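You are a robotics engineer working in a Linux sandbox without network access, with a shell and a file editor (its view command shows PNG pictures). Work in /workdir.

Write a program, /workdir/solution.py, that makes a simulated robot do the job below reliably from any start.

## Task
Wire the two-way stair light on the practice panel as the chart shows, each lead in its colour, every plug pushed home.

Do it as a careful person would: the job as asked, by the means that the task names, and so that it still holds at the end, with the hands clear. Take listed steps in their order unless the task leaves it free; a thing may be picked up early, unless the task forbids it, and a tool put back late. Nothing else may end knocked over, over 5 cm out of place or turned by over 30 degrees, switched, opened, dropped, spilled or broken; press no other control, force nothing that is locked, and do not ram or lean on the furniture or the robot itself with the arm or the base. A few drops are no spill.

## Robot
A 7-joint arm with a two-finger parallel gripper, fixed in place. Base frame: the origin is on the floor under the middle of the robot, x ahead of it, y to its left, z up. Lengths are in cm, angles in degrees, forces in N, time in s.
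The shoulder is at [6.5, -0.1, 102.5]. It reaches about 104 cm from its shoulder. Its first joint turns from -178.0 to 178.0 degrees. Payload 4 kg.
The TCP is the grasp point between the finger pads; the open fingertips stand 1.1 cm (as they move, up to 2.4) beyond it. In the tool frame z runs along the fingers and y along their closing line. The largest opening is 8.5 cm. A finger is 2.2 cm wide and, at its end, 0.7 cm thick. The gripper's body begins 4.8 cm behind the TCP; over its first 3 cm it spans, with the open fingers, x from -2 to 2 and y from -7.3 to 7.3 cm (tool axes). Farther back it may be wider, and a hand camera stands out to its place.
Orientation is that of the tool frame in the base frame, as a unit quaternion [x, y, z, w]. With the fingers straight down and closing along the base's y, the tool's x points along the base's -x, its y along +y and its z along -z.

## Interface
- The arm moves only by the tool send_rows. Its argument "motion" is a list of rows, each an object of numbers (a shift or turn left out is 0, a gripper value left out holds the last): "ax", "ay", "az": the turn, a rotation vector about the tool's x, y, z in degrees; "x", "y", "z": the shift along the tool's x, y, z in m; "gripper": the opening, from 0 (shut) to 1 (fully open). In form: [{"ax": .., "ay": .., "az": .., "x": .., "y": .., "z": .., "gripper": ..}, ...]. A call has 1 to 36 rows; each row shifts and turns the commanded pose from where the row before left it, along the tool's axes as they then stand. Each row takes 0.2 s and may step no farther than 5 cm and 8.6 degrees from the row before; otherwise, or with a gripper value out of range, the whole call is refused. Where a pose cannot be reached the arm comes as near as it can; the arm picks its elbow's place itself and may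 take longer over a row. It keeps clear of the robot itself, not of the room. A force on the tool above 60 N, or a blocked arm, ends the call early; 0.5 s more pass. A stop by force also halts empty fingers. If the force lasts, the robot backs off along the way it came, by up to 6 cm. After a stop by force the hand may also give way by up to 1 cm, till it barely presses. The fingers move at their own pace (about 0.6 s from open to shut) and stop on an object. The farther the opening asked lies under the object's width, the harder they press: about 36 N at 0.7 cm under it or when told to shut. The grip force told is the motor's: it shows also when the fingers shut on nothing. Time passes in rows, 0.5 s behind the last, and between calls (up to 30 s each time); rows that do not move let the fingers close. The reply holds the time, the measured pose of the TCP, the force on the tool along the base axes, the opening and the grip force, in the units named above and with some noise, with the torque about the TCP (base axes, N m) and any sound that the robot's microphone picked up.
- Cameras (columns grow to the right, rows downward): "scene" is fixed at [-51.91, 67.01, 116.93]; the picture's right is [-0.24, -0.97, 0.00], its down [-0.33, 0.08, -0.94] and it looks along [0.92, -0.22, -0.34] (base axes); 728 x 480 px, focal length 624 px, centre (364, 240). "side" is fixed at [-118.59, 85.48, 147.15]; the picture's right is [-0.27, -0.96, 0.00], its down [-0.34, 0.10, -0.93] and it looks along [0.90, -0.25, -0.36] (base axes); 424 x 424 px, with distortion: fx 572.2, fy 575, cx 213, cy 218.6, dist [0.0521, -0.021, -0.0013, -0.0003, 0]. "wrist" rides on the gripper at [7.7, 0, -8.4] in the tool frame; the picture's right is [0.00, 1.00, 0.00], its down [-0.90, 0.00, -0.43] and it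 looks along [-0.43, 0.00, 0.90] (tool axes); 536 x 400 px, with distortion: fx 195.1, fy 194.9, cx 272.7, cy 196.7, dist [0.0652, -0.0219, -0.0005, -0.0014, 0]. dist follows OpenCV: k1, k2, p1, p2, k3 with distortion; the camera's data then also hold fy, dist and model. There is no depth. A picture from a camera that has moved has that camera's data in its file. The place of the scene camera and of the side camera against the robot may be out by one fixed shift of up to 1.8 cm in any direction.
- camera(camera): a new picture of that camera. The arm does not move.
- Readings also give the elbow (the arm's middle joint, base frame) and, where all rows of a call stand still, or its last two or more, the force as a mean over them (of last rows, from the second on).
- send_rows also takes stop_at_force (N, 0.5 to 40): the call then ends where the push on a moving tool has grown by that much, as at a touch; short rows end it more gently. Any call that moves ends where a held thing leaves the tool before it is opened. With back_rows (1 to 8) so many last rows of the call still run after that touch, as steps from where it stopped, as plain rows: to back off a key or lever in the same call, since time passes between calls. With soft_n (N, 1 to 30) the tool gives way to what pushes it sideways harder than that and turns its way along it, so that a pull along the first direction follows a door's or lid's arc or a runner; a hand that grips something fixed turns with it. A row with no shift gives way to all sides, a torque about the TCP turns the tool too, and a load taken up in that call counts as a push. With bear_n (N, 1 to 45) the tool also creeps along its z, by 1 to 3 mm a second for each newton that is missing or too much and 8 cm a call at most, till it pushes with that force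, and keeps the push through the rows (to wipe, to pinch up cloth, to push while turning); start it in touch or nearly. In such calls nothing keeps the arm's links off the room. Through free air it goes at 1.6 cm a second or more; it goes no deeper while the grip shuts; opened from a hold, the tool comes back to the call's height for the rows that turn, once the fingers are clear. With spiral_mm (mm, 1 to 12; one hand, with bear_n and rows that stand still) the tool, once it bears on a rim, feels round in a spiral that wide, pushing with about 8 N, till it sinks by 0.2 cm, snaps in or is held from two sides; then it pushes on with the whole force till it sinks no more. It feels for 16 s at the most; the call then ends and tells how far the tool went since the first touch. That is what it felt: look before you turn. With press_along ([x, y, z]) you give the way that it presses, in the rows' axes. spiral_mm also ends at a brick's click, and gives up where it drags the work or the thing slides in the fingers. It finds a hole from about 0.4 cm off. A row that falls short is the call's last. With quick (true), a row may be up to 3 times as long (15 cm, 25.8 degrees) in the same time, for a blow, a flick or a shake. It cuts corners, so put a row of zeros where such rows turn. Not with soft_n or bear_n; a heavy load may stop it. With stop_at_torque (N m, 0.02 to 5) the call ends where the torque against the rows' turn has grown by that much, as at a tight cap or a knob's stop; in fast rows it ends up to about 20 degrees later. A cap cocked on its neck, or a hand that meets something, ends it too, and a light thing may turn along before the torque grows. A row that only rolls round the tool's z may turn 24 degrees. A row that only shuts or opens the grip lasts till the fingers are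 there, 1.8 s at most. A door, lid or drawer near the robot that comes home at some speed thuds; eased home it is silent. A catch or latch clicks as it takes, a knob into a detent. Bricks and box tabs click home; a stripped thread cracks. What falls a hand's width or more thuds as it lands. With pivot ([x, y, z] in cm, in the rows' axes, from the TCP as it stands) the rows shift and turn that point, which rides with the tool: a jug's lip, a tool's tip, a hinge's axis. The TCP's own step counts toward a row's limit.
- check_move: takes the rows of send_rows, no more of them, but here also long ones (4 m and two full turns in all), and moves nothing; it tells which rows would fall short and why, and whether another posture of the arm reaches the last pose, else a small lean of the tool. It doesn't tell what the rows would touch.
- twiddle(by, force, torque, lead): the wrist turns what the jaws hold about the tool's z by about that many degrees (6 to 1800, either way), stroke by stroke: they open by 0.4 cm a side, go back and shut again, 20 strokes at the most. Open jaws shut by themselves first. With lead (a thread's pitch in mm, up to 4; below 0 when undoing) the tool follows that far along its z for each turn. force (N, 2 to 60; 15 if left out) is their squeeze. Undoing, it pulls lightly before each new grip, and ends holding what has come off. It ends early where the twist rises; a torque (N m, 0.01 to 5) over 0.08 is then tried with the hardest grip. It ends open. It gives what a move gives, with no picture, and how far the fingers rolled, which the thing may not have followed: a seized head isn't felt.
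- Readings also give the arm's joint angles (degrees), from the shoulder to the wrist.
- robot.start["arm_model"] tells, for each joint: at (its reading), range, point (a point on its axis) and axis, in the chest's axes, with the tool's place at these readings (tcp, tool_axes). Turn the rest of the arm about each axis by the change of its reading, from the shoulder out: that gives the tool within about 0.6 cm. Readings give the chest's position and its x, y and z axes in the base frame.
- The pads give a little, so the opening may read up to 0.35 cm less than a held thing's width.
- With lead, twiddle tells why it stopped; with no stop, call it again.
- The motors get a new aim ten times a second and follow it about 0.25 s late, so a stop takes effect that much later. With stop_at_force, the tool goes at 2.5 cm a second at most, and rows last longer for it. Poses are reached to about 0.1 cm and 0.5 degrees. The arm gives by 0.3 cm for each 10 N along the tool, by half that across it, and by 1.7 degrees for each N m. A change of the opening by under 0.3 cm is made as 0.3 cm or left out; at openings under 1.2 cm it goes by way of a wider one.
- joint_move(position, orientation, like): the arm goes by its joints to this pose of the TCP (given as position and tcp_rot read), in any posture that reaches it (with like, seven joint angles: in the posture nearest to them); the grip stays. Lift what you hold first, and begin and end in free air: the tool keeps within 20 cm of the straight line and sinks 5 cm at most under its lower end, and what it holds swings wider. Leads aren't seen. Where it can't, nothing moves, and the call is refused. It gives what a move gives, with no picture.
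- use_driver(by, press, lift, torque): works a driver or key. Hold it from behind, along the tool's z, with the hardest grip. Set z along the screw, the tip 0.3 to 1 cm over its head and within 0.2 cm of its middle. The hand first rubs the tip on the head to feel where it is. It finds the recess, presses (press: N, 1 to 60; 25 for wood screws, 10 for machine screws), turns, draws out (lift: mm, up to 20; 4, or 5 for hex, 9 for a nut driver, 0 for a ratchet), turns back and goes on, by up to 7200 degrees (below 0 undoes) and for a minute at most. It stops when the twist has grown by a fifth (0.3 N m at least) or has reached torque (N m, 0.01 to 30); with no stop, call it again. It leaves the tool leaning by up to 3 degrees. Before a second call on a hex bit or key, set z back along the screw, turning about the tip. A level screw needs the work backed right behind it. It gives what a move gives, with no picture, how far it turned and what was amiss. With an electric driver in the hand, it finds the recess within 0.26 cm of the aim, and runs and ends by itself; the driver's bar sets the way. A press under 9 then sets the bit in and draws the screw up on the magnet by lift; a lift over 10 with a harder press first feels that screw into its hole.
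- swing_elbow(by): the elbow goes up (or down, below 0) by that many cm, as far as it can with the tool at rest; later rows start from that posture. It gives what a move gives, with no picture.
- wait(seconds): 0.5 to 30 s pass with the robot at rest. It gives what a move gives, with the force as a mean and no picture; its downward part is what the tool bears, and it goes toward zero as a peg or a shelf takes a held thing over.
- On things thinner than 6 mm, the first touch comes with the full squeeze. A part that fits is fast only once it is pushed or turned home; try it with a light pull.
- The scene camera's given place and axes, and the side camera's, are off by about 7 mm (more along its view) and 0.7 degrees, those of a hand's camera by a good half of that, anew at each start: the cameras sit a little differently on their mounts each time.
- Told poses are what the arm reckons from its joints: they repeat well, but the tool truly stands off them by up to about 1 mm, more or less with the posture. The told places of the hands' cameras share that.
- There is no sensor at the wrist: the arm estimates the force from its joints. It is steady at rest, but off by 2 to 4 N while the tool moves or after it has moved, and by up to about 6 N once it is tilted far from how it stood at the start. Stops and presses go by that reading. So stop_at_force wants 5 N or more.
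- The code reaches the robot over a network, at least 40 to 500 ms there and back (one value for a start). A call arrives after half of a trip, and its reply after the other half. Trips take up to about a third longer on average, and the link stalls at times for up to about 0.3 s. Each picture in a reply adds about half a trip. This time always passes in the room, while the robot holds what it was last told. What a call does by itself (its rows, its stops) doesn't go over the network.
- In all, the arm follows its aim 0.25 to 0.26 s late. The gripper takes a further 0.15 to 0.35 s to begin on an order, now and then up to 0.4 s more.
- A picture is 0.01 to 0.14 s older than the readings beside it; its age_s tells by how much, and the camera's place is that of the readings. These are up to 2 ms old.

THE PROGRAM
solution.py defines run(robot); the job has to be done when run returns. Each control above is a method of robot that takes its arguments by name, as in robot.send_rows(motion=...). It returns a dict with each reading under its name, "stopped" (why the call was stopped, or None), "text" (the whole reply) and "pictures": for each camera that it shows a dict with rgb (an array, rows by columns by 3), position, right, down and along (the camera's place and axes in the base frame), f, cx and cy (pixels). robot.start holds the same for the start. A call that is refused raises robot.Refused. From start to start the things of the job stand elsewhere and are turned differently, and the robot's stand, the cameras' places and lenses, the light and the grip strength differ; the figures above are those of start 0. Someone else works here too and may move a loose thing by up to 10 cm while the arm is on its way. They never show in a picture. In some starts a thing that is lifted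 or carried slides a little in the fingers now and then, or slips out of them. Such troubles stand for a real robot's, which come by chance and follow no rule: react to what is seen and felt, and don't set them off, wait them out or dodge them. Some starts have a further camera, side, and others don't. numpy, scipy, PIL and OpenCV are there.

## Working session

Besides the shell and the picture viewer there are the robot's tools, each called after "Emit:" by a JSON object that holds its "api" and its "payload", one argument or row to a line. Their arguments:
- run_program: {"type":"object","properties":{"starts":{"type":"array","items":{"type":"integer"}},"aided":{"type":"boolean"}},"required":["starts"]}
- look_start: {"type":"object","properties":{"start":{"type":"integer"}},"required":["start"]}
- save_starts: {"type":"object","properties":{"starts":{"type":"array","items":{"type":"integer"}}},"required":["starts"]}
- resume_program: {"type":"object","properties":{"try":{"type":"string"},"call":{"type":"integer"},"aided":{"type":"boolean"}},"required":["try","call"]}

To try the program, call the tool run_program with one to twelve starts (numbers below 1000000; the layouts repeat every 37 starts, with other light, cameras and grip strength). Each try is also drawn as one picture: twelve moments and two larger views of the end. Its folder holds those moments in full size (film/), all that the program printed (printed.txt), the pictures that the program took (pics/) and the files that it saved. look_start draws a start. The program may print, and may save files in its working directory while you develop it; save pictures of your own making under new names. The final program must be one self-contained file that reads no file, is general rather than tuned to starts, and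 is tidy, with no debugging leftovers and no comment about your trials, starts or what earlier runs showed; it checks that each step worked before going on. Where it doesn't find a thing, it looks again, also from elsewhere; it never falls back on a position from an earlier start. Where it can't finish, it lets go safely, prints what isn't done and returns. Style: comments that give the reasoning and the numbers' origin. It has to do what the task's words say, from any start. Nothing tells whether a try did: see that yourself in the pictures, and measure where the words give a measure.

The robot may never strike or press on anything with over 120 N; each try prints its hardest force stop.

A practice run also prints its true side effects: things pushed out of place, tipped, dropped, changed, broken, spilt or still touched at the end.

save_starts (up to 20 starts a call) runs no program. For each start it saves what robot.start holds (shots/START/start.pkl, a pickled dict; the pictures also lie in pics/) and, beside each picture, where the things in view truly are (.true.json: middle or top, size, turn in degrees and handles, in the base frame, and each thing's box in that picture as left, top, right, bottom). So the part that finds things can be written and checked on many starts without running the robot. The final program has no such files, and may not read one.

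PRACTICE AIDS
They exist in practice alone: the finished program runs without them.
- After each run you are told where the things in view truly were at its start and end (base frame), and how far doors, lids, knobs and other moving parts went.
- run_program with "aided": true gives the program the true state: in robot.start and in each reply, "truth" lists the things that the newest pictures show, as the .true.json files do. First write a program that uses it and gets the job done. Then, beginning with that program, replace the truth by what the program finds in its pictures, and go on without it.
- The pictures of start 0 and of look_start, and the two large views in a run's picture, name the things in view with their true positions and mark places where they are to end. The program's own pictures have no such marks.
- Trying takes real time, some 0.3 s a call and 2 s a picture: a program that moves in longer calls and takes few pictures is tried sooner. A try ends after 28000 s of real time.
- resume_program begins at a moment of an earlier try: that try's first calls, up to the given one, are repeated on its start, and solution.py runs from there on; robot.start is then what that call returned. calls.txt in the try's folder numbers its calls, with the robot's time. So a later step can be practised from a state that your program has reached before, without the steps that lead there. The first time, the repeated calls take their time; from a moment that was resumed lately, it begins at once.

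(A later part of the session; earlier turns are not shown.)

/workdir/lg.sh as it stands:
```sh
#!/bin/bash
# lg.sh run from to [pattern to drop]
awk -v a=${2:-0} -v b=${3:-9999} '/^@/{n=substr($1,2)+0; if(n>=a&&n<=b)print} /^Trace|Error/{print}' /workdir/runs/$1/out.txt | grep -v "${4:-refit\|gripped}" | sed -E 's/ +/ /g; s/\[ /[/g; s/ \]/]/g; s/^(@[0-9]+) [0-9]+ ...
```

```bash
cd /workdir; for s in 14 20; do echo == $s; W=150 ./lg.sh 010_start$s 30 330 'refit\|gripped\| wp \| all ' | head -48; done
```

```text
== 14
@49 found [fuse IN | supply L] [-32.38 -0.08 -3.32] [r[-36.1 1.2 -3.3][-0.34 -0.94 0] q0.83 | r[-32.3 0 -3.3][-0.34 -0.94 0] q0.79 | r[-36.9 -12.6 -3.
@49 plan c8.1 r[-36.1 1.2 -3.3][-0.34 -0.94 0] q0.83 a72 d0.5 m0 pick[70 0 -18] -> supply L [-16.2 2.6 4.5] [50 0 72] n7
@69 lowered [0.11 0.06 -0.72] None
@70 pushed 10.00 [0.12 0.07 -1.09] 
@71 pushed 12.90 [0.12 0.08 -1.16] 
@72 pushed 10.30 [0.11 0.06 -1.56] heard: snap
@87 found [fuse IN] [-14.8 -1.3 0] [r[-36.9 -12.7 -3.3][-0.39 -0.92 -0] q0.92 | r[-22.1 -5.6 -1.3][-0.79 -0.41 -0.45] q0.85 | r[-33.2 -14.2 -3.3][-0.3
@87 plan c3.9 r[-22.1 -5.6 -1.3][-0.79 -0.41 -0.45] q0.85 a64 d0.8 m0 pick[27 0 1] -> fuse IN [-8 2.5 4.8] [70 0 64] n5
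@96 lowered [0.07 0.06 -0.87] None
@97 pushed 9.30 [0.09 0.07 -1.28] 
@98 pushed 8.20 [0.07 0.07 -1.48] heard: snap
@121 found [switch A 1 | switch B 1] [4.7 -15.41 -3.33] [y[4.7 -11.4 -3.3][-1 0.04 0] q0.85 | y[-8.9 -10 -3.3][1 -0.07 0] q0.87 | y[4.6 -15.4 -3.3][-1
@121 plan c9.0 y[4.6 -15.4 -3.3][-1 0.04 0] q0.81 a64 d0.5 m0 pick[-2 0 -26] -> switch A 1 [-1.9 -1.1 4.8] [30 0 64] n7
@141 lowered [0.05 -0.15 0.05] stopped in row 8: the force on the tool changed by as much as was asked
@142 spiral [0.12 0.05 -1.01] stopped in row 10: it sank and bears again, or is held from two sides
@143 pushed 10.60 [0.13 0.05 -1.01] 
@144 pushed 8.80 [0.15 0.09 -1.37] 
@145 pushed 11.40 [0.18 0.06 -1.45] heard: snap
@161 found [switch B 1] [0 -5.5 0] [y[1.9 -9.9 -0.8][-0.17 -0.93 -0.31] q0.93 | y[-9.2 -13.9 -3.3][1 -0.08 0] q0.83 | y[-8.8 -9.9 -3.3][1 -0.09 0] q0.
@161 plan c3.4 y[1.9 -9.9 -0.8][-0.17 -0.93 -0.31] q0.93 a56 d1.1 m0 pick[79 0 -16] -> switch B 1 [7.7 -1.5 5.1] [100 0 56] n5
@169 lowered [0.04 -0.02 -0.76] None
@170 pushed 14.50 [0.06 0 -1.17] 
@171 pushed 17.20 [0.06 0.01 -1.22] 
@172 pushed 20.20 [0.06 0.04 -1.35] 
@173 pushed 24.10 [0.04 0.07 -1.4] 
@174 pushed 24.40 [0.05 0.05 -1.61] heard: snap
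@190 found [switch A 2 | switch B 2] [1.92 -9.92 -0.76] [y[-8.9 -9.9 -3.3][1 -0.08 0] q0.84 | y[-9.3 -13.9 -3.3][1 -0.08 0] q0.79]
@219 found [switch A 2 | switch B 2] [-8.97 -9.89 -3.33] [y[-8.8 -9.9 -3.3][1 -0.08 0] q0.83 | y[-9.1 -13.9 -3.3][1 -0.08 0] q0.82]
@219 plan c13.7 y[-9.1 -13.9 -3.3][1 -0.08 0] q0.82 a64 d0.5 m0 pick[175 0 -26] -> switch A 2 [1.6 -5.6 4.8] [140 0 64] n7
@239 lowered [-0.05 0.07 -0.77] None
@240 pushed 10.40 [-0.02 0.06 -1.33] 
@241 pushed 10.10 [-0.04 0.1 -1.59] heard: snap
@257 found [switch B 2] [0 -9.7 0] [y[-1.3 -9.9 -1.5][-0.07 -0.84 -0.53] q0.95]
@257 plan c1.2 y[-1.3 -9.9 -1.5][-0.07 -0.84 -0.53] q0.95 a64 d1.1 m0 pick[99 20 9] -> switch B 2 [7.9 -5.6 4.8] [110 0 64] n5
@269 lowered [0.07 -0.03 -0.51] stopped in row 11: the force on the tool changed by as much as was asked
@270 spiral [0.03 -0.05 -0.99] stopped in row 10: it sank and bears again, or is held from two sides
@271 pushed 10.80 [0.04 -0.03 -0.99] 
@272 pushed 14.60 [0.07 -0.03 -1.06] 
@273 pushed 20.10 [0.06 0 -1.09] 
@274 pushed 22.40 [0.02 0.02 -1.17] 
@275 pushed 27.10 [0.01 0.06 -1.21] 
@276 pushed 26.90 [0 0.08 -1.33] 
@277 trouble the plug did not snap home
@295 found [switch B 2] [0 -9.7 0] [y[7.4 -4.1 1.1][0.03 0.04 -1] q0.62]
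@295 plan c1.6 y[7.4 -4.1 1.1][0.03 0.04 -1] q0.62 a64 d1.1 m0 pick[124 -2 65] -> switch B 2 [8.2 -5.5 4.8] [120 0 64] n5
@303 lowered [0 0.08 -0.42] stopped in row 11: the force on the tool changed by as much as was asked
@304 spiral [0.01 0.05 -0.89] stopped in row 10: it sank and bears again, or is held from two sides
@305 pushed 16.90 [0 0.06 -0.92] 
== 20
@56 found [fuse IN | supply L] [-32.22 -5.58 -3.33] [r[-36.1 -4.6 -3.3][-0.26 -0.97 0] q0.91 | r[-39.4 -14.3 -3.3][0.17 -0.99 0] q0.94 | r[-32.2 -5.6 
@56 plan c11.4 r[-32.2 -5.6 -3.3][-0.25 -0.97 0] q0.88 a72 d0.5 m0 pick[75 0 -18] -> supply L [-16.2 2.6 4.5] [50 0 72] n7
@76 lowered [-0.31 -0.2 0.01] stopped in row 12: the force on the tool changed by as much as was asked
@77 spiral [0.09 0 -0.94] stopped in row 10: it sank and bears again, or is held from two sides
@78 pushed 10.00 [0.1 0.02 -0.93] 
@79 pushed 10.90 [0.09 0.07 -0.99] 
@80 pushed 11.80 [0.12 0.11 -1.04] 
@81 pushed 14.30 [0.16 0.19 -1.09] 
@82 pushed 16.90 [0.17 0.2 -1.1] 
@83 pushed 19.80 [0.19 0.23 -1.12] 
@84 trouble the plug did not snap home
@100 found [fuse IN | supply L] [-32.22 -5.58 -3.33] [r[-21.7 3.6 -2.2][-0.31 -0.81 -0.51] q0.87 | r[-14.7 4.3 1.2][0.01 0.03 -1] q0.75 | r[-39.4 -14.
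@115 found [fuse IN | supply L] [-14.74 4.32 1.24] [r[-21.9 3.2 -2.5][-0.33 -0.8 -0.5] q0.93 | r[-14.8 4.2 1.5][-0.01 -0.03 -1] q0.83]
@115 plan c1.0 r[-14.8 4.2 1.5][-0.01 -0.03 -1] q0.83 a64 d1.1 m0 pick[103 1 63] -> fuse IN [-7.4 2.7 4.8] [90 0 64] n7
@138 lowered [0.05 -0.04 -0.45] stopped in row 11: the force on the tool changed by as much as was asked
@139 spiral [0.03 -0.09 -1.16] stopped in row 10: it sank and bears again, or is held from two sides
@140 pushed 7.70 [0.04 -0.09 -1.15] 
@141 pushed 10.90 [0.03 -0.08 -1.17] 
@142 pushed 14.00 [0.06 -0.06 -1.21] 
@143 pushed 16.00 [0.05 -0.06 -1.26] 
@144 pushed 18.50 [0.06 -0.03 -1.38] 
@145 pushed 17.20 [0.07 -0.02 -1.69] heard: snap
@160 found [supply L] [-7.4 -1.3 0] [r[-6.6 -9.7 -1.1][-0.03 -0.89 -0.46] q0.97]
@160 plan c0.6 r[-6.6 -9.7 -1.1][-0.03 -0.89 -0.46] q0.97 a64 d1.1 m0 pick[88 0 1] -> supply L [-14.8 2.7 4.8] [90 0 64] n5
@169 lowered [0.02 0.04 -0.1] stopped in row 10: the force on the tool changed by as much as was asked
@170 spiral [0.05 -0.07 -0.95] stopped in row 10: it sank and bears again, or is held from two sides
@171 pushed 8.70 [0.05 -0.07 -0.95] 
@172 pushed 13.10 [0.06 -0.07 -0.95] 
@173 pushed 16.40 [0.05 -0.06 -0.95] 
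@174 pushed 10.80 [0.06 -0.02 -1.59] heard: snap
@193 found [switch A 1 | switch B 1] [11.83 -14.55 -3.33] [y[12.5 -10.7 -3.3][-0.98 0.2 0] q0.92 | y[-8.5 -11.5 -3.3][0.98 -0.2 0] q0.87 | y[-9.2 -15.
@193 plan c13.2 y[11.7 -14.6 -3.3][-0.98 0.21 0] q0.90 a72 d0.5 m0 pick[-12 0 -18] -> switch A 1 [0 -2.1 4.5] [90 0 72] n7
@214 lowered [0.05 0.02 -0.68] None
@215 pushed 8.80 [0.04 0.04 -1.18] 
@216 pushed 9.80 [0.04 0.04 -1.31] 
@217 pushed 10.20 [0.04 0.04 -1.49] heard: snap
@234 found [switch B 1] [0 -5.5 0] [y[-3.8 -2.1 1][0.04 -0.95 -0.31] q0.86 | y[-8.5 -11.5 -3.3][0.98 -0.21 0] q0.89 | y[-9.1 -15.3 -3.3][0.99 -0.16 0]
@234 plan c4.1 y[-3.8 -2.1 1][0.04 -0.95 -0.31] q0.86 a64 d0.5 m0 pick[89 -11 -8] -> switch B 1 [7.4 -2.1 4.8] [90 0 64] n5
@243 lowered [-0.03 -0.01 -0.03] stopped in row 10: the force on the tool changed by as much as was asked
@244 spiral [0.1 0.29 -0.97] stopped in row 10: it sank and bears again, or is held from two sides
@245 pushed 8.50 [0.08 0.29 -1.04] 
@246 pushed 10.50 [0.08 0.29 -1.07] 
@247 pushed 13.30 [0.11 0.32 -1.12] 
@248 pushed 15.30 [0.09 0.33 -1.15] 
@249 pushed 18.00 [0.1 0.36 -1.16] 
@250 pushed 21.20 [0.1 0.38 -1.17] 
@251 trouble the plug did not snap home
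@266 found [switch B 1] [0 -5.5 0] [y[-8.5 -11.5 -3.3][0.98 -0.21 0] q0.88 | y[7.4 0 1.2][0.02 0 -1] q0.81 | y[-9.2 -15.3 -3.3][0.99 -0.16 0] q0.86]
```

```bash
cd /workdir; ls; ls runs; wc -l dev/src/*.py; cat dev/src/10_head.py dev/src/20_arm.py
```

```text
__pycache__
build.sh
dev
lg.sh
mo.py
mont.py
pics
runs
shots
solution.py
start0
v
003_start14
004_start14
005_start14
006_start14
007_start14
008_start13
008_start17
008_start26
008_start5
008_start6
008_start9
009_start14
009_start20
009_start5
009_start9
010_start14
010_start20
010_start6
  109 dev/src/10_head.py
  215 dev/src/20_arm.py
  197 dev/src/30_view.py
  289 dev/src/40_plugs.py
  317 dev/src/50_plan.py
  376 dev/src/60_job.py
 1503 total
"""Wire the two-way stair light on the practice panel.

Lengths are in cm, angles in degrees. Once the panel is found, everything is reckoned in the
panel's frame: origin in socket 1 of switch A, x to the right, y to the back, z up.
"""
import itertools
from collections import namedtuple

import cv2
import numpy as np
from scipy.optimize import least_squares
from scipy.sparse.csgraph import dijkstra
from scipy.spatial import cKDTree
from scipy.spatial.transform import Rotation

UP = np.array([0.0, 0.0, 1.0])

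# ---------------------------------------------------------------- the equipment
# All sizes were measured in calibrated pictures of the hand camera.
# Sockets: (column, row, colour); columns are 7.4 apart, rows 4.2.
SOCKETS = {
    "supply L": (0, 0, "red"), "fuse IN": (1, 0, "red"), "switch A C": (2, 0, "red"),
    "switch B C": (3, 0, "red"), "lamp L": (4, 0, "red"),
    "supply N": (0, 1, "black"), "fuse OUT": (1, 1, "red"), "switch A 1": (2, 1, "yellow"),
    "switch B 1": (3, 1, "yellow"), "lamp N": (4, 1, "black"),
    "supply E": (0, 2, "green"), "switch A 2": (2, 2, "yellow"),
    "switch B 2": (3, 2, "yellow"), "lamp E": (4, 2, "green"),
}
STEPS = np.array([(column - 2, 1 - row, 0) for column, row, _ in SOCKETS.values()], float)
GRID = STEPS * [7.4, 4.2, 0]
GRID_COLOURS = np.array([colour for _, _, colour in SOCKETS.values()])
PLACE = dict(zip(SOCKETS, GRID))
COLOURS = ("red", "yellow", "green", "black")
DISC = 1.05                                   # radius of a socket's coloured disc
TABLE = -4.0                                  # the panel is 4 high
PANEL = np.array([[-19.3, -6.95, TABLE], [17.4, 12.8, 0.0]])
# The panel is screwed to the middle of a bench 120 wide, with a wall at its right end.
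BENCH_FRONT, WALL = -21.0, 60.0
# Fuse, two toggles and lamp, as spheres (x, y, z, radius).
FITTINGS = np.array([
    [-9.6, 8.4, 0.3, 1.5], [-7.2, 8.4, 0.3, 1.5], [-1.0, 8.1, 1.0, 1.3], [6.4, 8.1, 1.0, 1.3],
    [13.8, 8.2, -0.6, 2.2], [13.8, 8.2, 2.0, 1.3], [13.8, 8.2, 3.8, 1.5]])
# The chart is an A3 sheet that leans back; its drawing repeats the socket grid a little larger.
CHART_SIZE, CHART_LEAN = (42.2, 30.1), 30.5
CHART_DOTS = STEPS[:, :2] * [8.02, 4.68] + [1.0, 10.8]

# A plug along its axis, from its middle: pin tip, front and rear of the body, end of the sleeve.
TIP, FRONT, REAR, SLEEVE = 2.8, 1.2, -1.8, -2.8
BODY_R, CORD_R = 0.71, 0.2                    # the body is a hexagon, 1.3 across its flats
LYING = 0.67                                  # height of a lying plug's axis

OPEN = 2.8        # working opening: 0.7 of room beside a plug, and clear of its twin 4 away
FINGER_END, FINGER_HALF = 2.4, 1.1            # nearly shut fingers, from the robot's data


def unit(v):
    return v / np.linalg.norm(v, axis=-1, keepdims=True)


def level(heading):
    """The horizontal direction with this heading."""
    return np.array([np.cos(np.radians(heading)), np.sin(np.radians(heading)), 0.0])


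def heading_of(v):
    return np.degrees(np.arctan2(v[1], v[0]))


def wrap(angle):
    return (angle + 180) % 360 - 180


def turn(axes, angles):
    return Rotation.from_euler(axes, angles, degrees=True).as_matrix()


def angle_between(a, b):
    return np.degrees(np.arccos(np.clip(np.sum(a * b, -1), -1, 1)))


def hand_boxes(opening):
    """The hand as boxes (low and high corner) in the tool frame, from its outline in pictures."""
    h = opening / 2
    paired = [(1.1, h, h + 0.7, 1.4, FINGER_END), (1.1, h, h + 1.35, -1.8, 1.4),
              (1.4, h, h + 3.1, -3.3, -1.8), (1.95, h - 0.2, h + 4.0, -5.0, -3.3)]
    boxes = [[(-x, y0, z0), (x, y1, z1)] for x, a, b, z0, z1 in paired
             for y0, y1 in ((a, b), (-b, -a))]
    boxes += [[(-1.95, -6.5, -8.6), (1.95, 6.5, -5.0)],        # knuckles
              [(-1.4, -4.3, -10.5), (1.4, 4.3, -8.6)],         # palm
              [(-5.5, -1.7, -12.4), (-3.0, 1.7, -8.5)],        # connector
              [(-3.8, -3.8, -24.0), (3.8, 3.8, -10.4)],        # motor and flange
              [(3.7, -1.3, -13.0), (9.9, 1.3, -8.5)],          # hand camera
              [(3.5, -4.8, -17.0), (7.9, 4.8, -14.0)],         # the arm's own camera
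              [(-5.5, -5.5, -35.5), (5.5, 5.5, -24.0)]]        # wrist
    return np.array(boxes)


def box_corners(boxes):
    pick = np.array(list(itertools.product((0, 1), repeat=3)))
    return boxes[:, pick, np.arange(3)]


def box_distance(points, low, high):
    """Signed distance of points from a box."""
    beyond = np.maximum(low - points, points - high)
    outside = np.maximum(beyond, 0)
    return np.sqrt(np.sum(outside * outside, -1)) + np.minimum(beyond.max(-1), 0)


# ---------------------------------------------------------------- the arm
Pose = namedtuple("Pose", "p R")
DOWN = np.diag([1.0, -1.0, -1.0])             # fingers down, camera toward heading 0
CAMERA = np.array([7.7, 0.0, -8.4])           # in the tool frame
# Shoulder, link lengths and joint ranges, from the robot's arm model.
SHOULDER = np.array([6.0, 0.0, 102.5])
UPPER_ARM, FOREARM, HAND = 42.1, 31.45, 30.95
LIMITS = np.array([175.0, 126.0, 175.0, 145.0, 175.0, 117.0, 175.0])


class Trouble(Exception):
    """A step did not come out as planned."""


def orient(angles):
    """Tool axes from heading (of the camera's side), roll, and lean (toward the camera's side)."""
    return turn("ZXY", np.asarray(angles, float) * [1, 1, -1]) @ DOWN


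def angles_of(R):
    return Rotation.from_matrix(R @ DOWN).as_euler("ZXY", degrees=True) * [1, 1, -1]


def postures(p, R):
    """Best joint angles for tool poses (base frame) and their margin to the joints' ends.

    The joints' small offsets are left out, which costs a degree or two; the robot's own
    check_move has the last word.
    """
    swing = np.radians(np.arange(-60, 61, 15))[:, None, None]
    reach = p - HAND * R[..., 2] - SHOULDER
    length = np.linalg.norm(reach, axis=-1, keepdims=True)
    along = reach / length
    over = unit(UP - along * along[:, 2:] + 1e-9)
    near = (UPPER_ARM ** 2 - FOREARM ** 2 + length ** 2) / (2 * length)
    out = np.sqrt(np.maximum(UPPER_ARM ** 2 - near ** 2, 1e-4))
    elbow = near * along + out * (np.cos(swing) * over + np.sin(swing) * np.cross(along, over))
    upper, fore = unit(elbow), unit(reach - elbow)
    hinge = unit(np.cross(upper, fore))
    q1 = np.arctan2(upper[..., 1], upper[..., 0])
    side = np.stack([-np.sin(q1), np.cos(q1), 0 * q1], -1)

    def about(a, b, axis):
        return np.arctan2(np.sum(np.cross(a, b) * axis, -1), np.sum(a * b, -1))

    options = []
    for flip in (1, -1):
        wrist = flip * unit(np.cross(fore, R[..., 2]) + 1e-9)
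        options.append(np.degrees(np.stack([
            q1, np.arccos(upper[..., 2]), -about(side, hinge, upper), about(upper, fore, hinge),
            -about(hinge, wrist, fore), about(fore, R[..., 2], wrist),
            -about(wrist, -R[..., 1], R[..., 2])], -1)))
    q = np.concatenate(options)
    margin = np.minimum((LIMITS - abs(q)).min(-1), q[..., 3] - 10)
    margin = np.where(np.tile(elbow[..., 2], (2, 1)) > -2, margin, -90)
    comfort = np.minimum(margin, 20) - 3 * abs(np.tile(swing[:, 0], (2, 1))) - 0.02 * abs(q[..., 4])
    best = comfort.argmax(0), np.arange(len(p))
    return q[best], margin[best]


class Arm:
    """Moves the tool in the work frame and keeps track of the pose last commanded."""

    def __init__(self, robot):
        self.robot = robot
        self.origin, self.axes = np.zeros(3), np.eye(3)
        self.reading = robot.start
        self.heard = ""
        self.adopt_measured()

    def set_frame(self, origin, heading):
        p, R = self.to_base(*self.aim)
        self.origin, self.axes = origin, turn("Z", heading)
        self.aim = Pose((p - origin) @ self.axes, self.axes.T @ R)
        self.heading = self.unwound(angles_of(self.aim.R)[0], self.aim.p)

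    def to_base(self, p, R):
        return self.origin + p @ self.axes.T, self.axes @ R

    @property
    def pose(self):
        R = Rotation.from_quat(self.reading["tcp_rot"]).as_matrix()
        return Pose((self.reading["position"] - self.origin) @ self.axes, self.axes.T @ R)

    @property
    def opening(self):
        return self.reading["grip_width"]

    @property
    def shoulder(self):
        return (SHOULDER - self.origin) @ self.axes

    def adopt_measured(self):
        self.aim = self.pose
        self.heading = self.unwound(angles_of(self.aim.R)[0], self.aim.p)

    def unwound(self, heading, p):
        """The last joint's two ends meet where the camera faces the robot: count from opposite."""
        outward = heading_of(p - self.shoulder)
        return outward + wrap(heading - outward)

    def margin(self, p, R):
        """How far (degrees) the joints stay from their ends at these poses."""
        return postures(*self.to_base(np.reshape(p, (-1, 3)), np.reshape(R, (-1, 3, 3))))[1]

    def route(self, waypoints, pivot=np.zeros(3), step=3.5, start=None):
        """Poses, a row apart, that take the point `pivot` of the tool straight through waypoints."""
        here = self.aim if start is None else start
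        a = angles_of(here.R)
        a[0] = (self.heading + wrap(a[0] - self.heading) if start is None
                else self.unwound(a[0], here.p))
        at, poses = here.p + here.R @ pivot, []
        for p, R in waypoints:
            b, to = angles_of(R), p + R @ pivot
            small_turn = a[0] + wrap(b[0] - a[0])
            b[0] = small_turn if abs(small_turn - a[0]) < 20 else self.unwound(b[0], p)
            turning = np.hypot(abs(b[0] - a[0]) + abs(b[1] - a[1]), b[2] - a[2])
            swept = np.linalg.norm(to - at) + np.radians(turning) * np.linalg.norm(pivot)
            n = int(np.ceil(max(swept / step, turning / 7.5, 1e-6)))
            share = np.arange(1, n + 1)[:, None] / n
            poses += [Pose(q - S @ pivot, S)
                      for q, S in zip(at + share * (to - at), orient(a + share * (b - a)))]
            a, at = b, to
        return poses

    def rows(self, poses):
        rows = []
        for a, b in zip([self.aim] + poses, poses):
            shift = a.R.T @ (b.p - a.p) / 100
            spin = Rotation.from_matrix(a.R.T @ b.R).as_rotvec(degrees=True)
            rows.append(dict(zip(("x", "y", "z", "ax", "ay", "az"), map(float, (*shift, *spin)))))
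        return rows

    def can_follow(self, poses):
        stride = -(-len(poses) // 35)
        rows = self.rows(poses[stride - 1:-1:stride] + poses[-1:])
        try:
            return "would fall short" not in self.robot.check_move(motion=rows)
        except self.robot.Refused:
            return False

    def note(self, reply):
        self.reading = reply
        self.heard += " ".join(line for line in reply["text"].splitlines() if "heard" in line)

    def follow(self, poses, pressing=False, **options):
        """Run through poses; tell why the robot stopped early, if it did."""
        for first in range(0, len(poses), 36):
            part = poses[first:first + 36]
            self.note(self.robot.send_rows(motion=self.rows(part), **options))
            stopped = self.reading["stopped"]
            if stopped or np.linalg.norm(self.pose.p - part[-1].p) > (1.5 if pressing else 0.6):
                part = [pose for pose in part[:1 + int(np.argmin(
                    [np.linalg.norm(pose.p - self.pose.p) + np.linalg.norm(pose.R - self.pose.R)
                     for pose in part]))]] + [self.pose]
                stopped = stopped or "fell short"
            for pose in part:
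                self.heading += wrap(angles_of(pose.R)[0] - self.heading)
            self.aim = part[-1]
            if stopped:
                return stopped
        return None

    def move(self, waypoints, pivot=np.zeros(3), step=3.5):
        stopped = self.follow(self.route(waypoints, pivot, step))
        if stopped:
            raise Trouble("the arm was stopped: " + stopped)

    def shifted(self, shift):
        return Pose(self.aim.p + shift, self.aim.R)

    def grip(self, opening):
        self.note(self.robot.send_rows(motion=[{"gripper": opening / 8.5}]))

    def bear(self, force, spiral):
        """Press straight down, feeling round in a spiral of so many mm for a hole."""
        self.note(self.robot.send_rows(motion=[{}] * 10, bear_n=force, spiral_mm=spiral,
                                       press_along=(-UP @ self.aim.R).tolist()))
        self.adopt_measured()

    def lift_elbow(self):
        """Left to itself the elbow droops sideways, toward the room and the joints' ends."""
        p, R = self.to_base(*self.pose)
        reach = p - HAND * R[:, 2] - SHOULDER
        arm = self.reading["elbow"] - SHOULDER
        along = unit(reach) * (arm @ unit(reach))
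        highest = along[2] + np.linalg.norm(arm - along) * np.linalg.norm(unit(reach)[:2])
        if highest - arm[2] > 5:
            self.note(self.robot.swing_elbow(by=float(min(highest - arm[2] - 1, 25))))

    @property
    def wound_up(self):
        joints = self.reading["joint angles"]
        return joints[1] < 0 or abs(joints[2]) > 110 or abs(joints[4]) > 150

    def change_posture(self, pose):
        """Go by the joints to a pose in free air, into the posture with most room to move on."""
        p, R = self.to_base(*pose)
        like = postures(p[None], R[None])[0][0]
        try:
            self.note(self.robot.joint_move(
                position=p.tolist(), orientation=Rotation.from_matrix(R).as_quat().tolist(),
                like=like.tolist()))
        except self.robot.Refused:
            return False
        self.adopt_measured()
        return not self.reading["stopped"]

    def looking(self, target, heading, elevation, distance):
        """The pose whose camera sees target a little above the fingers in its picture."""
        R = orient([heading, 0, 100 - elevation])
        back = UP * np.sin(np.radians(elevation)) - level(heading) * np.cos(np.radians(elevation))
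        return Pose(target + distance * back - R @ CAMERA, R)
```

```bash
cd /workdir; cat dev/src/60_job.py
```

```text
# ---------------------------------------------------------------- the job
# The chart's connections, from the back row to the front: the hand comes from the front, so it
# never has to reach over a finished lead.
LEADS = [("fuse IN", "supply L"), ("switch B C", "lamp L"), ("switch A C", "fuse OUT"),
         ("switch A 1", "switch B 1"), ("switch A 2", "switch B 2"),
         ("supply N", "lamp N"), ("lamp E", "supply E")]
LANDINGS = (-12.0, -15.0, -9.0)
TABLE_AREAS = [np.array([x, y, TABLE]) for x, y in ((-34, -2), (0, -12), (32, -2))]


def log(*args):
    pass


class Job:
    def __init__(self, robot):
        self.robot, self.arm = robot, Arm(robot)
        self.seated = []
        self.loose = {colour: [] for colour in COLOURS}       # loose plugs as last seen
        self.clutter = np.zeros((0, 5))
        self.mount = np.zeros(6)
        self.chart = None

    @property
    def room(self):
        return Room(self.chart, self.seated, self.clutter)

    # ------------------------------------------------------------ getting about
    def headroom(self, poses):
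        corners = hand_corners(poses).reshape(len(poses.p), -1, 3)
        return np.minimum(np.minimum(box_distance(corners, *ARCHES), corners[..., 2] - 4),
                          surroundings_distance(self.chart, corners) - 2).min(1)

    def raised(self, pose, height=ARCHES[1, 2] + 1):
        lowest = hand_corners(stacked([pose]))[..., 2].min()
        return Pose(pose.p + max(height - lowest, 0) * UP, pose.R)

    def above(self, pose):
        """Poses over the arches, within reach, from which to come down on a pose."""
        heading, _, lean = angles_of(pose.R)
        inward = unit((self.arm.shoulder - pose.p) * [1, 1, 0])
        eased = orient([heading, 0, np.clip(lean, 5, 25)])
        options = [self.raised(Pose(pose.p + shift * inward, R))
                   for shift in (0, 5, 10, 16, -6) for R in (pose.R, eased)]
        return [option for option in options if self.arm.margin(*option)[0] > 3][:2]

    def ways_to(self, goal):
        """Ways for the empty hand: straight if that is clear, else over everything."""
        arm, room = self.arm, self.room
        ways = [[goal]] if self.headroom(stacked(arm.route([goal]))).min() > 0 else []
        ends = list(itertools.product(self.above(arm.aim), self.above(goal)))
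        ways += [[up, down, goal] for up, down in ends]
        ways += [[up, self.home((up.p + down.p) / 2), down, goal] for up, down in ends]
        for way in ways:
            poses = stacked(arm.route(way, step=4.5))
            if (arm.margin(*poses)[1:].min(initial=9) > 0
                    and room.clearance(poses, OPEN)[1:].min(initial=9) > 0.1):
                yield way

    def travel(self, goal, onward=()):
        """Take the empty hand to goal, if from there it can also go on through `onward`."""
        arm = self.arm
        if self.headroom(stacked([arm.aim]))[0] > 0:
            arm.lift_elbow()
        for afresh in (arm.wound_up, True):
            if afresh and not self.unwind(goal.p):
                return False
            for way in itertools.islice(self.ways_to(goal), 3):
                if arm.can_follow(arm.route(way, step=4.5) + list(onward)):
                    arm.move(way, step=4.5)
                    return True
            if afresh or not self.above(goal):
                return False

    def home(self, toward):
        """A pose high up at easy reach; joint_move may sink 5 cm from it and still be clear."""
        outward = heading_of(toward - self.arm.shoulder)
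        place = np.r_[(self.arm.shoulder + 44 * level(outward))[:2], ARCHES[1, 2] + 9]
        return Pose(place, orient([outward, 0, 0]))

    def unwind(self, toward):
        """Give the joints their full travel back, high over the table."""
        arm = self.arm
        for up in self.above(arm.aim)[:1]:
            arm.follow(arm.route([up]))
        arm.follow(arm.route([self.raised(arm.aim, ARCHES[1, 2] + 6)]))
        return arm.change_posture(self.home(toward))

    # ------------------------------------------------------------ looking
    def picture(self):
        return Sight(self.robot.camera(camera="wrist")["pictures"]["wrist"])

    def placed(self, sight):
        return sight.place(self.mount, self.arm.origin, self.arm.axes).analyse(self.chart)

    def look_at(self, target, count=4, nearest=25, turned=0):
        """Pictures of a place from directions well apart, as near as the arm can get."""
        outward = heading_of(target - self.arm.shoulder)
        options = list(itertools.product(np.arange(-105, 106, 15) + outward + turned,
                                         (45, 57, 70, 85), nearest + np.array([0, 4, 9, 15])))
        poses = stacked([self.arm.looking(target, *option) for option in options])
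        eyes = poses.p + poses.R @ CAMERA
        directions = unit(eyes - target)
        lines = target + 0.7 * UP + directions[:, None] * np.arange(2, 9)[:, None]
        usable = ((self.arm.margin(*poses) > 8) & (self.headroom(poses) > 0)
                  & (box_distance(lines, *PANEL).min(1) > 0))
        merit = np.array([-1.3 * distance - 0.06 * abs(heading - outward - turned)
                          for heading, _, distance in options])
        apart, sights = np.full(len(options), 50.0), []
        for _ in range(count + 4):
            if len(sights) == count or not usable.any():
                break
            way = np.linalg.norm(poses.p - self.arm.aim.p, axis=1)
            i = np.where(usable, merit + apart - 0.1 * way, -np.inf).argmax()
            usable &= angle_between(directions, directions[i]) > 12
            if self.travel(Pose(poses.p[i], poses.R[i])):
                sights.append(self.picture())
                apart = np.minimum(apart, angle_between(directions, directions[i]))
        if len(sights) < 2:
            raise Trouble("no two views of the place can be reached")
        return sights

    def take_in(self, sights, colours, centre, radius):
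        """Bring the clutter, and the loose plugs of these colours, up to date round a place."""
        def covered(points):
            seen = [sight.depth_in("red", points)[1] for sight in sights]
            return (np.sum(seen, 0) >= 2) & (np.linalg.norm((points - centre)[:, :2], axis=1) < radius)

        low, high = np.r_[centre[:2] - radius, TABLE + 0.4], np.r_[centre[:2] + radius, 19]
        clutter = [self.clutter[~covered(self.clutter[:, :3])]] if len(self.clutter) else []
        self.cords, found = {}, []
        for colour in COLOURS:
            cells, thickness, views = carve(sights, colour, low, high)
            keep = ((np.linalg.norm((cells - centre)[:, :2], axis=1) < radius) & (cells[:, 1] > -24)
                    & (chart_distance(self.chart, cells) > 1))
            cells, thickness, views = cells[keep], thickness[keep], views[keep]
            self.cords[colour] = cells[views >= 2]
            # Two views alone leave ghosts where their rays cross; those count for less.
            weight = np.where(thickness > 0.3, 0.06, 0.03) * np.interp(views, [0, 2, 3], [0.2, 0.25, 1])
            _, first, lump = np.unique(np.floor(cells / 0.8), axis=0, return_index=True, return_inverse=True)
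            total = np.bincount(lump.ravel(), weight)
            middles = np.array([np.bincount(lump.ravel(), weight * c) for c in cells.T]).T
            clutter.append(np.c_[middles / total[:, None], total, 0 * total + COLOURS.index(colour)][total > 0.02])
            if colour in colours:
                fixed = [seated_plug(socket) for socket in self.seated] + found
                low_down = cells[:, 2] < 9
                plugs = find_plugs(sights, colour, cells[low_down], thickness[low_down], fixed)
                self.loose[colour] = plugs + [plug for plug in self.loose[colour]
                                              if not covered(plug.p[None])[0]]
                found += plugs
        self.clutter = np.concatenate(clutter)
        return found

    def find_panel(self):
        """Find the panel in the first pictures, then measure it from close by."""
        arm = self.arm
        views = {name: View(picture) for name, picture in self.robot.start["pictures"].items()}
        matches = {name: match_panel(view) for name, view in views.items()}
        match = max(matches.values(), key=lambda match: match.score)
        if match.score < 7:
            raise Trouble("the panel is not to be seen")
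        for name, own in matches.items():
            own = own if own.score >= 7 else match
            views[name].place(np.zeros(6), own.origin, turn("Z", own.heading))
        arm.set_frame(match.origin, match.heading)
        self.chart = find_chart([views["scene"], views["wrist"]])
        arm.grip(OPEN)
        self.unwind(np.zeros(3))
        sights = self.look_at(np.array([-1.0, -2.0, 0.0]), 4, 30)
        sights += self.look_at(TABLE_AREAS[0], 3, 32) + self.look_at(TABLE_AREAS[2], 3, 32)
        self.mount, origin, heading = calibrate(sights, match.origin, match.heading)
        arm.set_frame(origin, heading)
        self.chart = find_chart(sights)
        self.take_in([self.placed(sight) for sight in sights], COLOURS, np.zeros(3), 58)

    def survey(self, colour, target, turned=0):
        sights = [self.placed(sight) for sight in self.look_at(target, turned=turned)]
        return sights, self.take_in(sights, [colour], target, 26)

    def far_end(self, anchor, plugs, idle):
        """Which of the plugs hangs on the cord that comes out of the anchor.

        Plugs that lie as they did before the lead was lifted are not it; among the rest it is
        the one with a way along the cord of about the cord's length.
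        """
        length, sleeve = cord_length(anchor.colour), along_plug(anchor, SLEEVE)
        plugs = [plug for plug in plugs if np.linalg.norm(along_plug(plug, SLEEVE) - sleeve) < length + 1]
        if length == SHORT:
            plugs = [plug for plug in plugs if not any(
                np.linalg.norm(plug.p - old.p) < 1.0 and plug.axis @ old.axis > 0.9 for old in idle)]
        if len(plugs) < 2:
            return plugs
        cells = np.unique(np.round(self.cords[anchor.colour] / 0.6), axis=0) * 0.6
        nodes = cKDTree(np.concatenate([[sleeve], [along_plug(plug, SLEEVE) for plug in plugs], cells]))
        graph = nodes.sparse_distance_matrix(nodes, 4.0, output_type="coo_matrix")
        graph.data += 4 * np.maximum(graph.data - 1.1, 0)         # gaps in the cord cost extra
        ways = np.minimum(dijkstra(graph, indices=0)[1:1 + len(plugs)], 99)
        log("ways", ways)
        doubt = [abs(way - 0.9 * length) + 40 * max(0.85 - plug.quality, 0) for way, plug in zip(ways, plugs)]
        return [plugs[int(np.argmin(doubt))]]

    # ------------------------------------------------------------ handling a plug
    def approach(self, plans):
        """Go to the stand-off of the first plan that the arm can follow to its end."""
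        for plan in itertools.islice(plans, 6):
            start = grasp_pose(plan.grasp)
            held = in_hand(plan.grasp.plug, start)
            onward = [start] + self.arm.route(plan.waypoints, tip_of(held), start=start)
            log("plan", plan)
            if self.travel(backed_off(start), onward):
                return plan
        return None

    def take(self, grasp, sights):
        """Look once more, close the fingers on the plug, and tell how it sits in them."""
        arm, plug = self.arm, grasp.plug
        close = self.placed(self.picture())
        depth, known = close.depth_in(plug.colour, along_plug(plug, np.linspace(-1.2, 0.6, 5)))
        if known.sum() > 1 and np.median(depth[known]) < 0.1:
            raise Trouble("the plug has been moved")
        outline = Outline(sights + [close], plug.colour, plug.p)
        plug = Plug(plug.colour, *outline.settle(plug.p, plug.axis), plug.quality)
        log("refit", plug.p - grasp.plug.p, angle_between(plug.axis, grasp.plug.axis))
        pose = grasp_pose(grasp._replace(plug=plug))
        arm.move([backed_off(pose, 1.5)], step=2.5)
        arm.follow(arm.route([pose], step=0.5), stop_at_force=10)
        arm.grip(0)
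        log("gripped", arm.opening, plug)
        if not 1.0 < arm.opening < 1.6:
            raise Trouble("the fingers did not close on the plug alone")
        return in_hand(plug, arm.pose)

    def carry(self, held, waypoints):
        self.arm.move(waypoints, tip_of(held), 2.5)
        if self.arm.opening < 1.0:
            raise Trouble("the plug slipped out")

    def tip_over(self, held, socket):
        return self.arm.pose.p + self.arm.pose.R @ tip_of(held) - PLACE[socket]

    def find_hole(self, held, socket):
        """Lower the pin into the socket; if it meets the rim, feel round for the hole."""
        arm = self.arm
        down = arm.shifted(-(self.tip_over(held, socket)[2] + 0.9) * UP)
        stopped = arm.follow(arm.route([down], step=0.15), stop_at_force=8)
        log("lowered", self.tip_over(held, socket), stopped)
        if stopped and self.tip_over(held, socket)[2] > -0.7:
            arm.bear(10, 7)
            log("spiral", self.tip_over(held, socket), arm.reading["stopped"])
            if not arm.reading["stopped"]:
                raise Trouble("the pin does not find the hole")

    def push_home(self, held, socket):
        """Press on in steps until the plug snaps in.

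        The catch sits 0.45 short of home and takes up to 45 N. The arm gives 0.015 cm per newton
        across the tool and twice that along it, so the aim has to lead by as much.
        """
        arm = self.arm
        along = arm.aim.R[:, 2]
        per_newton = -0.015 * (UP + along * along[2])
        step = -max(self.tip_over(held, socket)[2] + 1.15, 0) * UP + 22 * per_newton
        for _ in range(6):
            if "snap" in arm.heard:
                break
            stopped = arm.follow(arm.route([arm.shifted(step)], step=0.15), pressing=True)
            force, depth = arm.reading["contact_force"][2], -self.tip_over(held, socket)[2]
            log("pushed", force, self.tip_over(held, socket), arm.heard)
            if stopped or force > 46 or depth > 2.2:
                break
            step = min(12, 52 - force) * per_newton
        arm.move([Pose(arm.pose.p, arm.aim.R)])
        return "snap" in arm.heard

    def insert(self, held, socket):
        self.arm.heard = ""
        self.find_hole(held, socket)
        if not self.push_home(held, socket):
            raise Trouble("the plug did not snap home")
        self.seated.append(socket)

    def let_go(self):
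        self.arm.grip(OPEN)
        self.arm.follow(self.arm.route([backed_off(self.arm.aim)], step=2.0))

    def carry_out(self, plan, sights):
        held = self.take(plan.grasp, sights)
        waypoints = plan.waypoints
        if plan.socket is not None:
            # Stand the plug upright over the socket as it truly sits in the fingers.
            heading = angles_of(waypoints[-1].R)[0]
            R = orient([heading, 0, angle_between(held.axis, UP)])
            waypoints = waypoints[:-2] + [holding(held, PLACE[plan.socket] + z * UP, R) for z in (2.0, 0.7)]
        self.carry(held, waypoints)
        if plan.socket is not None:
            self.insert(held, plan.socket)
        self.let_go()
        return held

    # ------------------------------------------------------------ wiring
    def choose_lead(self, sockets):
        """Where the handiest loose plug for these sockets was last seen."""
        planner, place = Planner(self.arm, self.room), np.mean([PLACE[s] for s in sockets], 0)

        def bother(plug):
            grasps = planner.grasps(plug, (56, 72)) or [
                grasp._replace(cost=grasp.cost + 2) for grasp in planner.grasps(plug, (90, 120))]
            return ((grasps[0].cost if grasps else 9) + np.linalg.norm(plug.p - place) / 4
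                    + 10 * max(0.85 - plug.quality, 0))

        plugs = self.loose[SOCKETS[sockets[0]][2]]
        return min(plugs, key=bother).p if plugs else None

    def wire(self, sockets):
        colour = SOCKETS[sockets[0]][2]
        short = cord_length(colour) == SHORT
        target, idle, landings = self.choose_lead(sockets), [], itertools.cycle(LANDINGS)
        for attempt in range(12):
            free = [socket for socket in sockets if socket not in self.seated]
            if not free:
                return True
            anchor = next((seated_plug(socket) for socket in sockets if socket in self.seated), None)
            try:
                if target is None:
                    target = TABLE_AREAS[attempt % 3]
                sights, plugs = self.survey(colour, target, turned=7 * (attempt % 2))
                log("found", free, target, plugs)
                standing = [plug for plug in plugs if socket_of(plug) in free]
                if standing:
                    plugs = standing[:1]
                elif anchor is None:
                    plugs = [plug for plug in plugs if np.linalg.norm(plug.p - target) < 9]
                else:
                    plugs = self.far_end(anchor, plugs, idle)
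                if not plugs:
                    target = self.choose_lead(sockets)
                    continue
                if np.linalg.norm(plugs[0].p - target) > 10:
                    target = plugs[0].p
                    continue
                planner = Planner(self.arm, self.room)
                landing = next(landings) if short and anchor is None else None
                plan = (self.approach(planner.plans(plugs, free, anchor, landing))
                        or self.approach(planner.moves(plugs, anchor)))
                if plan is None and anchor is not None:
                    # The loose end lies where the fingers cannot get at it: begin the lead anew.
                    self.seated.remove(socket_of(anchor))
                    plan = self.approach(Planner(self.arm, self.room).plans(
                        [anchor], sockets, None, next(landings)))
                    if plan is None:
                        self.seated.append(socket_of(anchor))
                if plan is None:
                    raise Trouble("no way to take the plug")
                if anchor is None:
                    idle = list(self.loose[colour])
                held = self.carry_out(plan, sights)
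                if plan.socket is None:
                    target = plan.waypoints[-1].p + plan.waypoints[-1].R @ held.p
                elif short:
                    target = PLACE[plan.socket] + [0, -5.5, 0]
                else:
                    target = plan.grasp.plug.p
            except Trouble as trouble:
                log("trouble", trouble)
                self.let_go()
        return all(socket in self.seated for socket in sockets)


def run(robot):
    job = Job(robot)
    job.find_panel()
    for sockets in LEADS:
        if not job.wire(sockets):
            break
    job.unwind(np.zeros(3))
    print("not done:", [s for s in SOCKETS if s not in job.seated])
```

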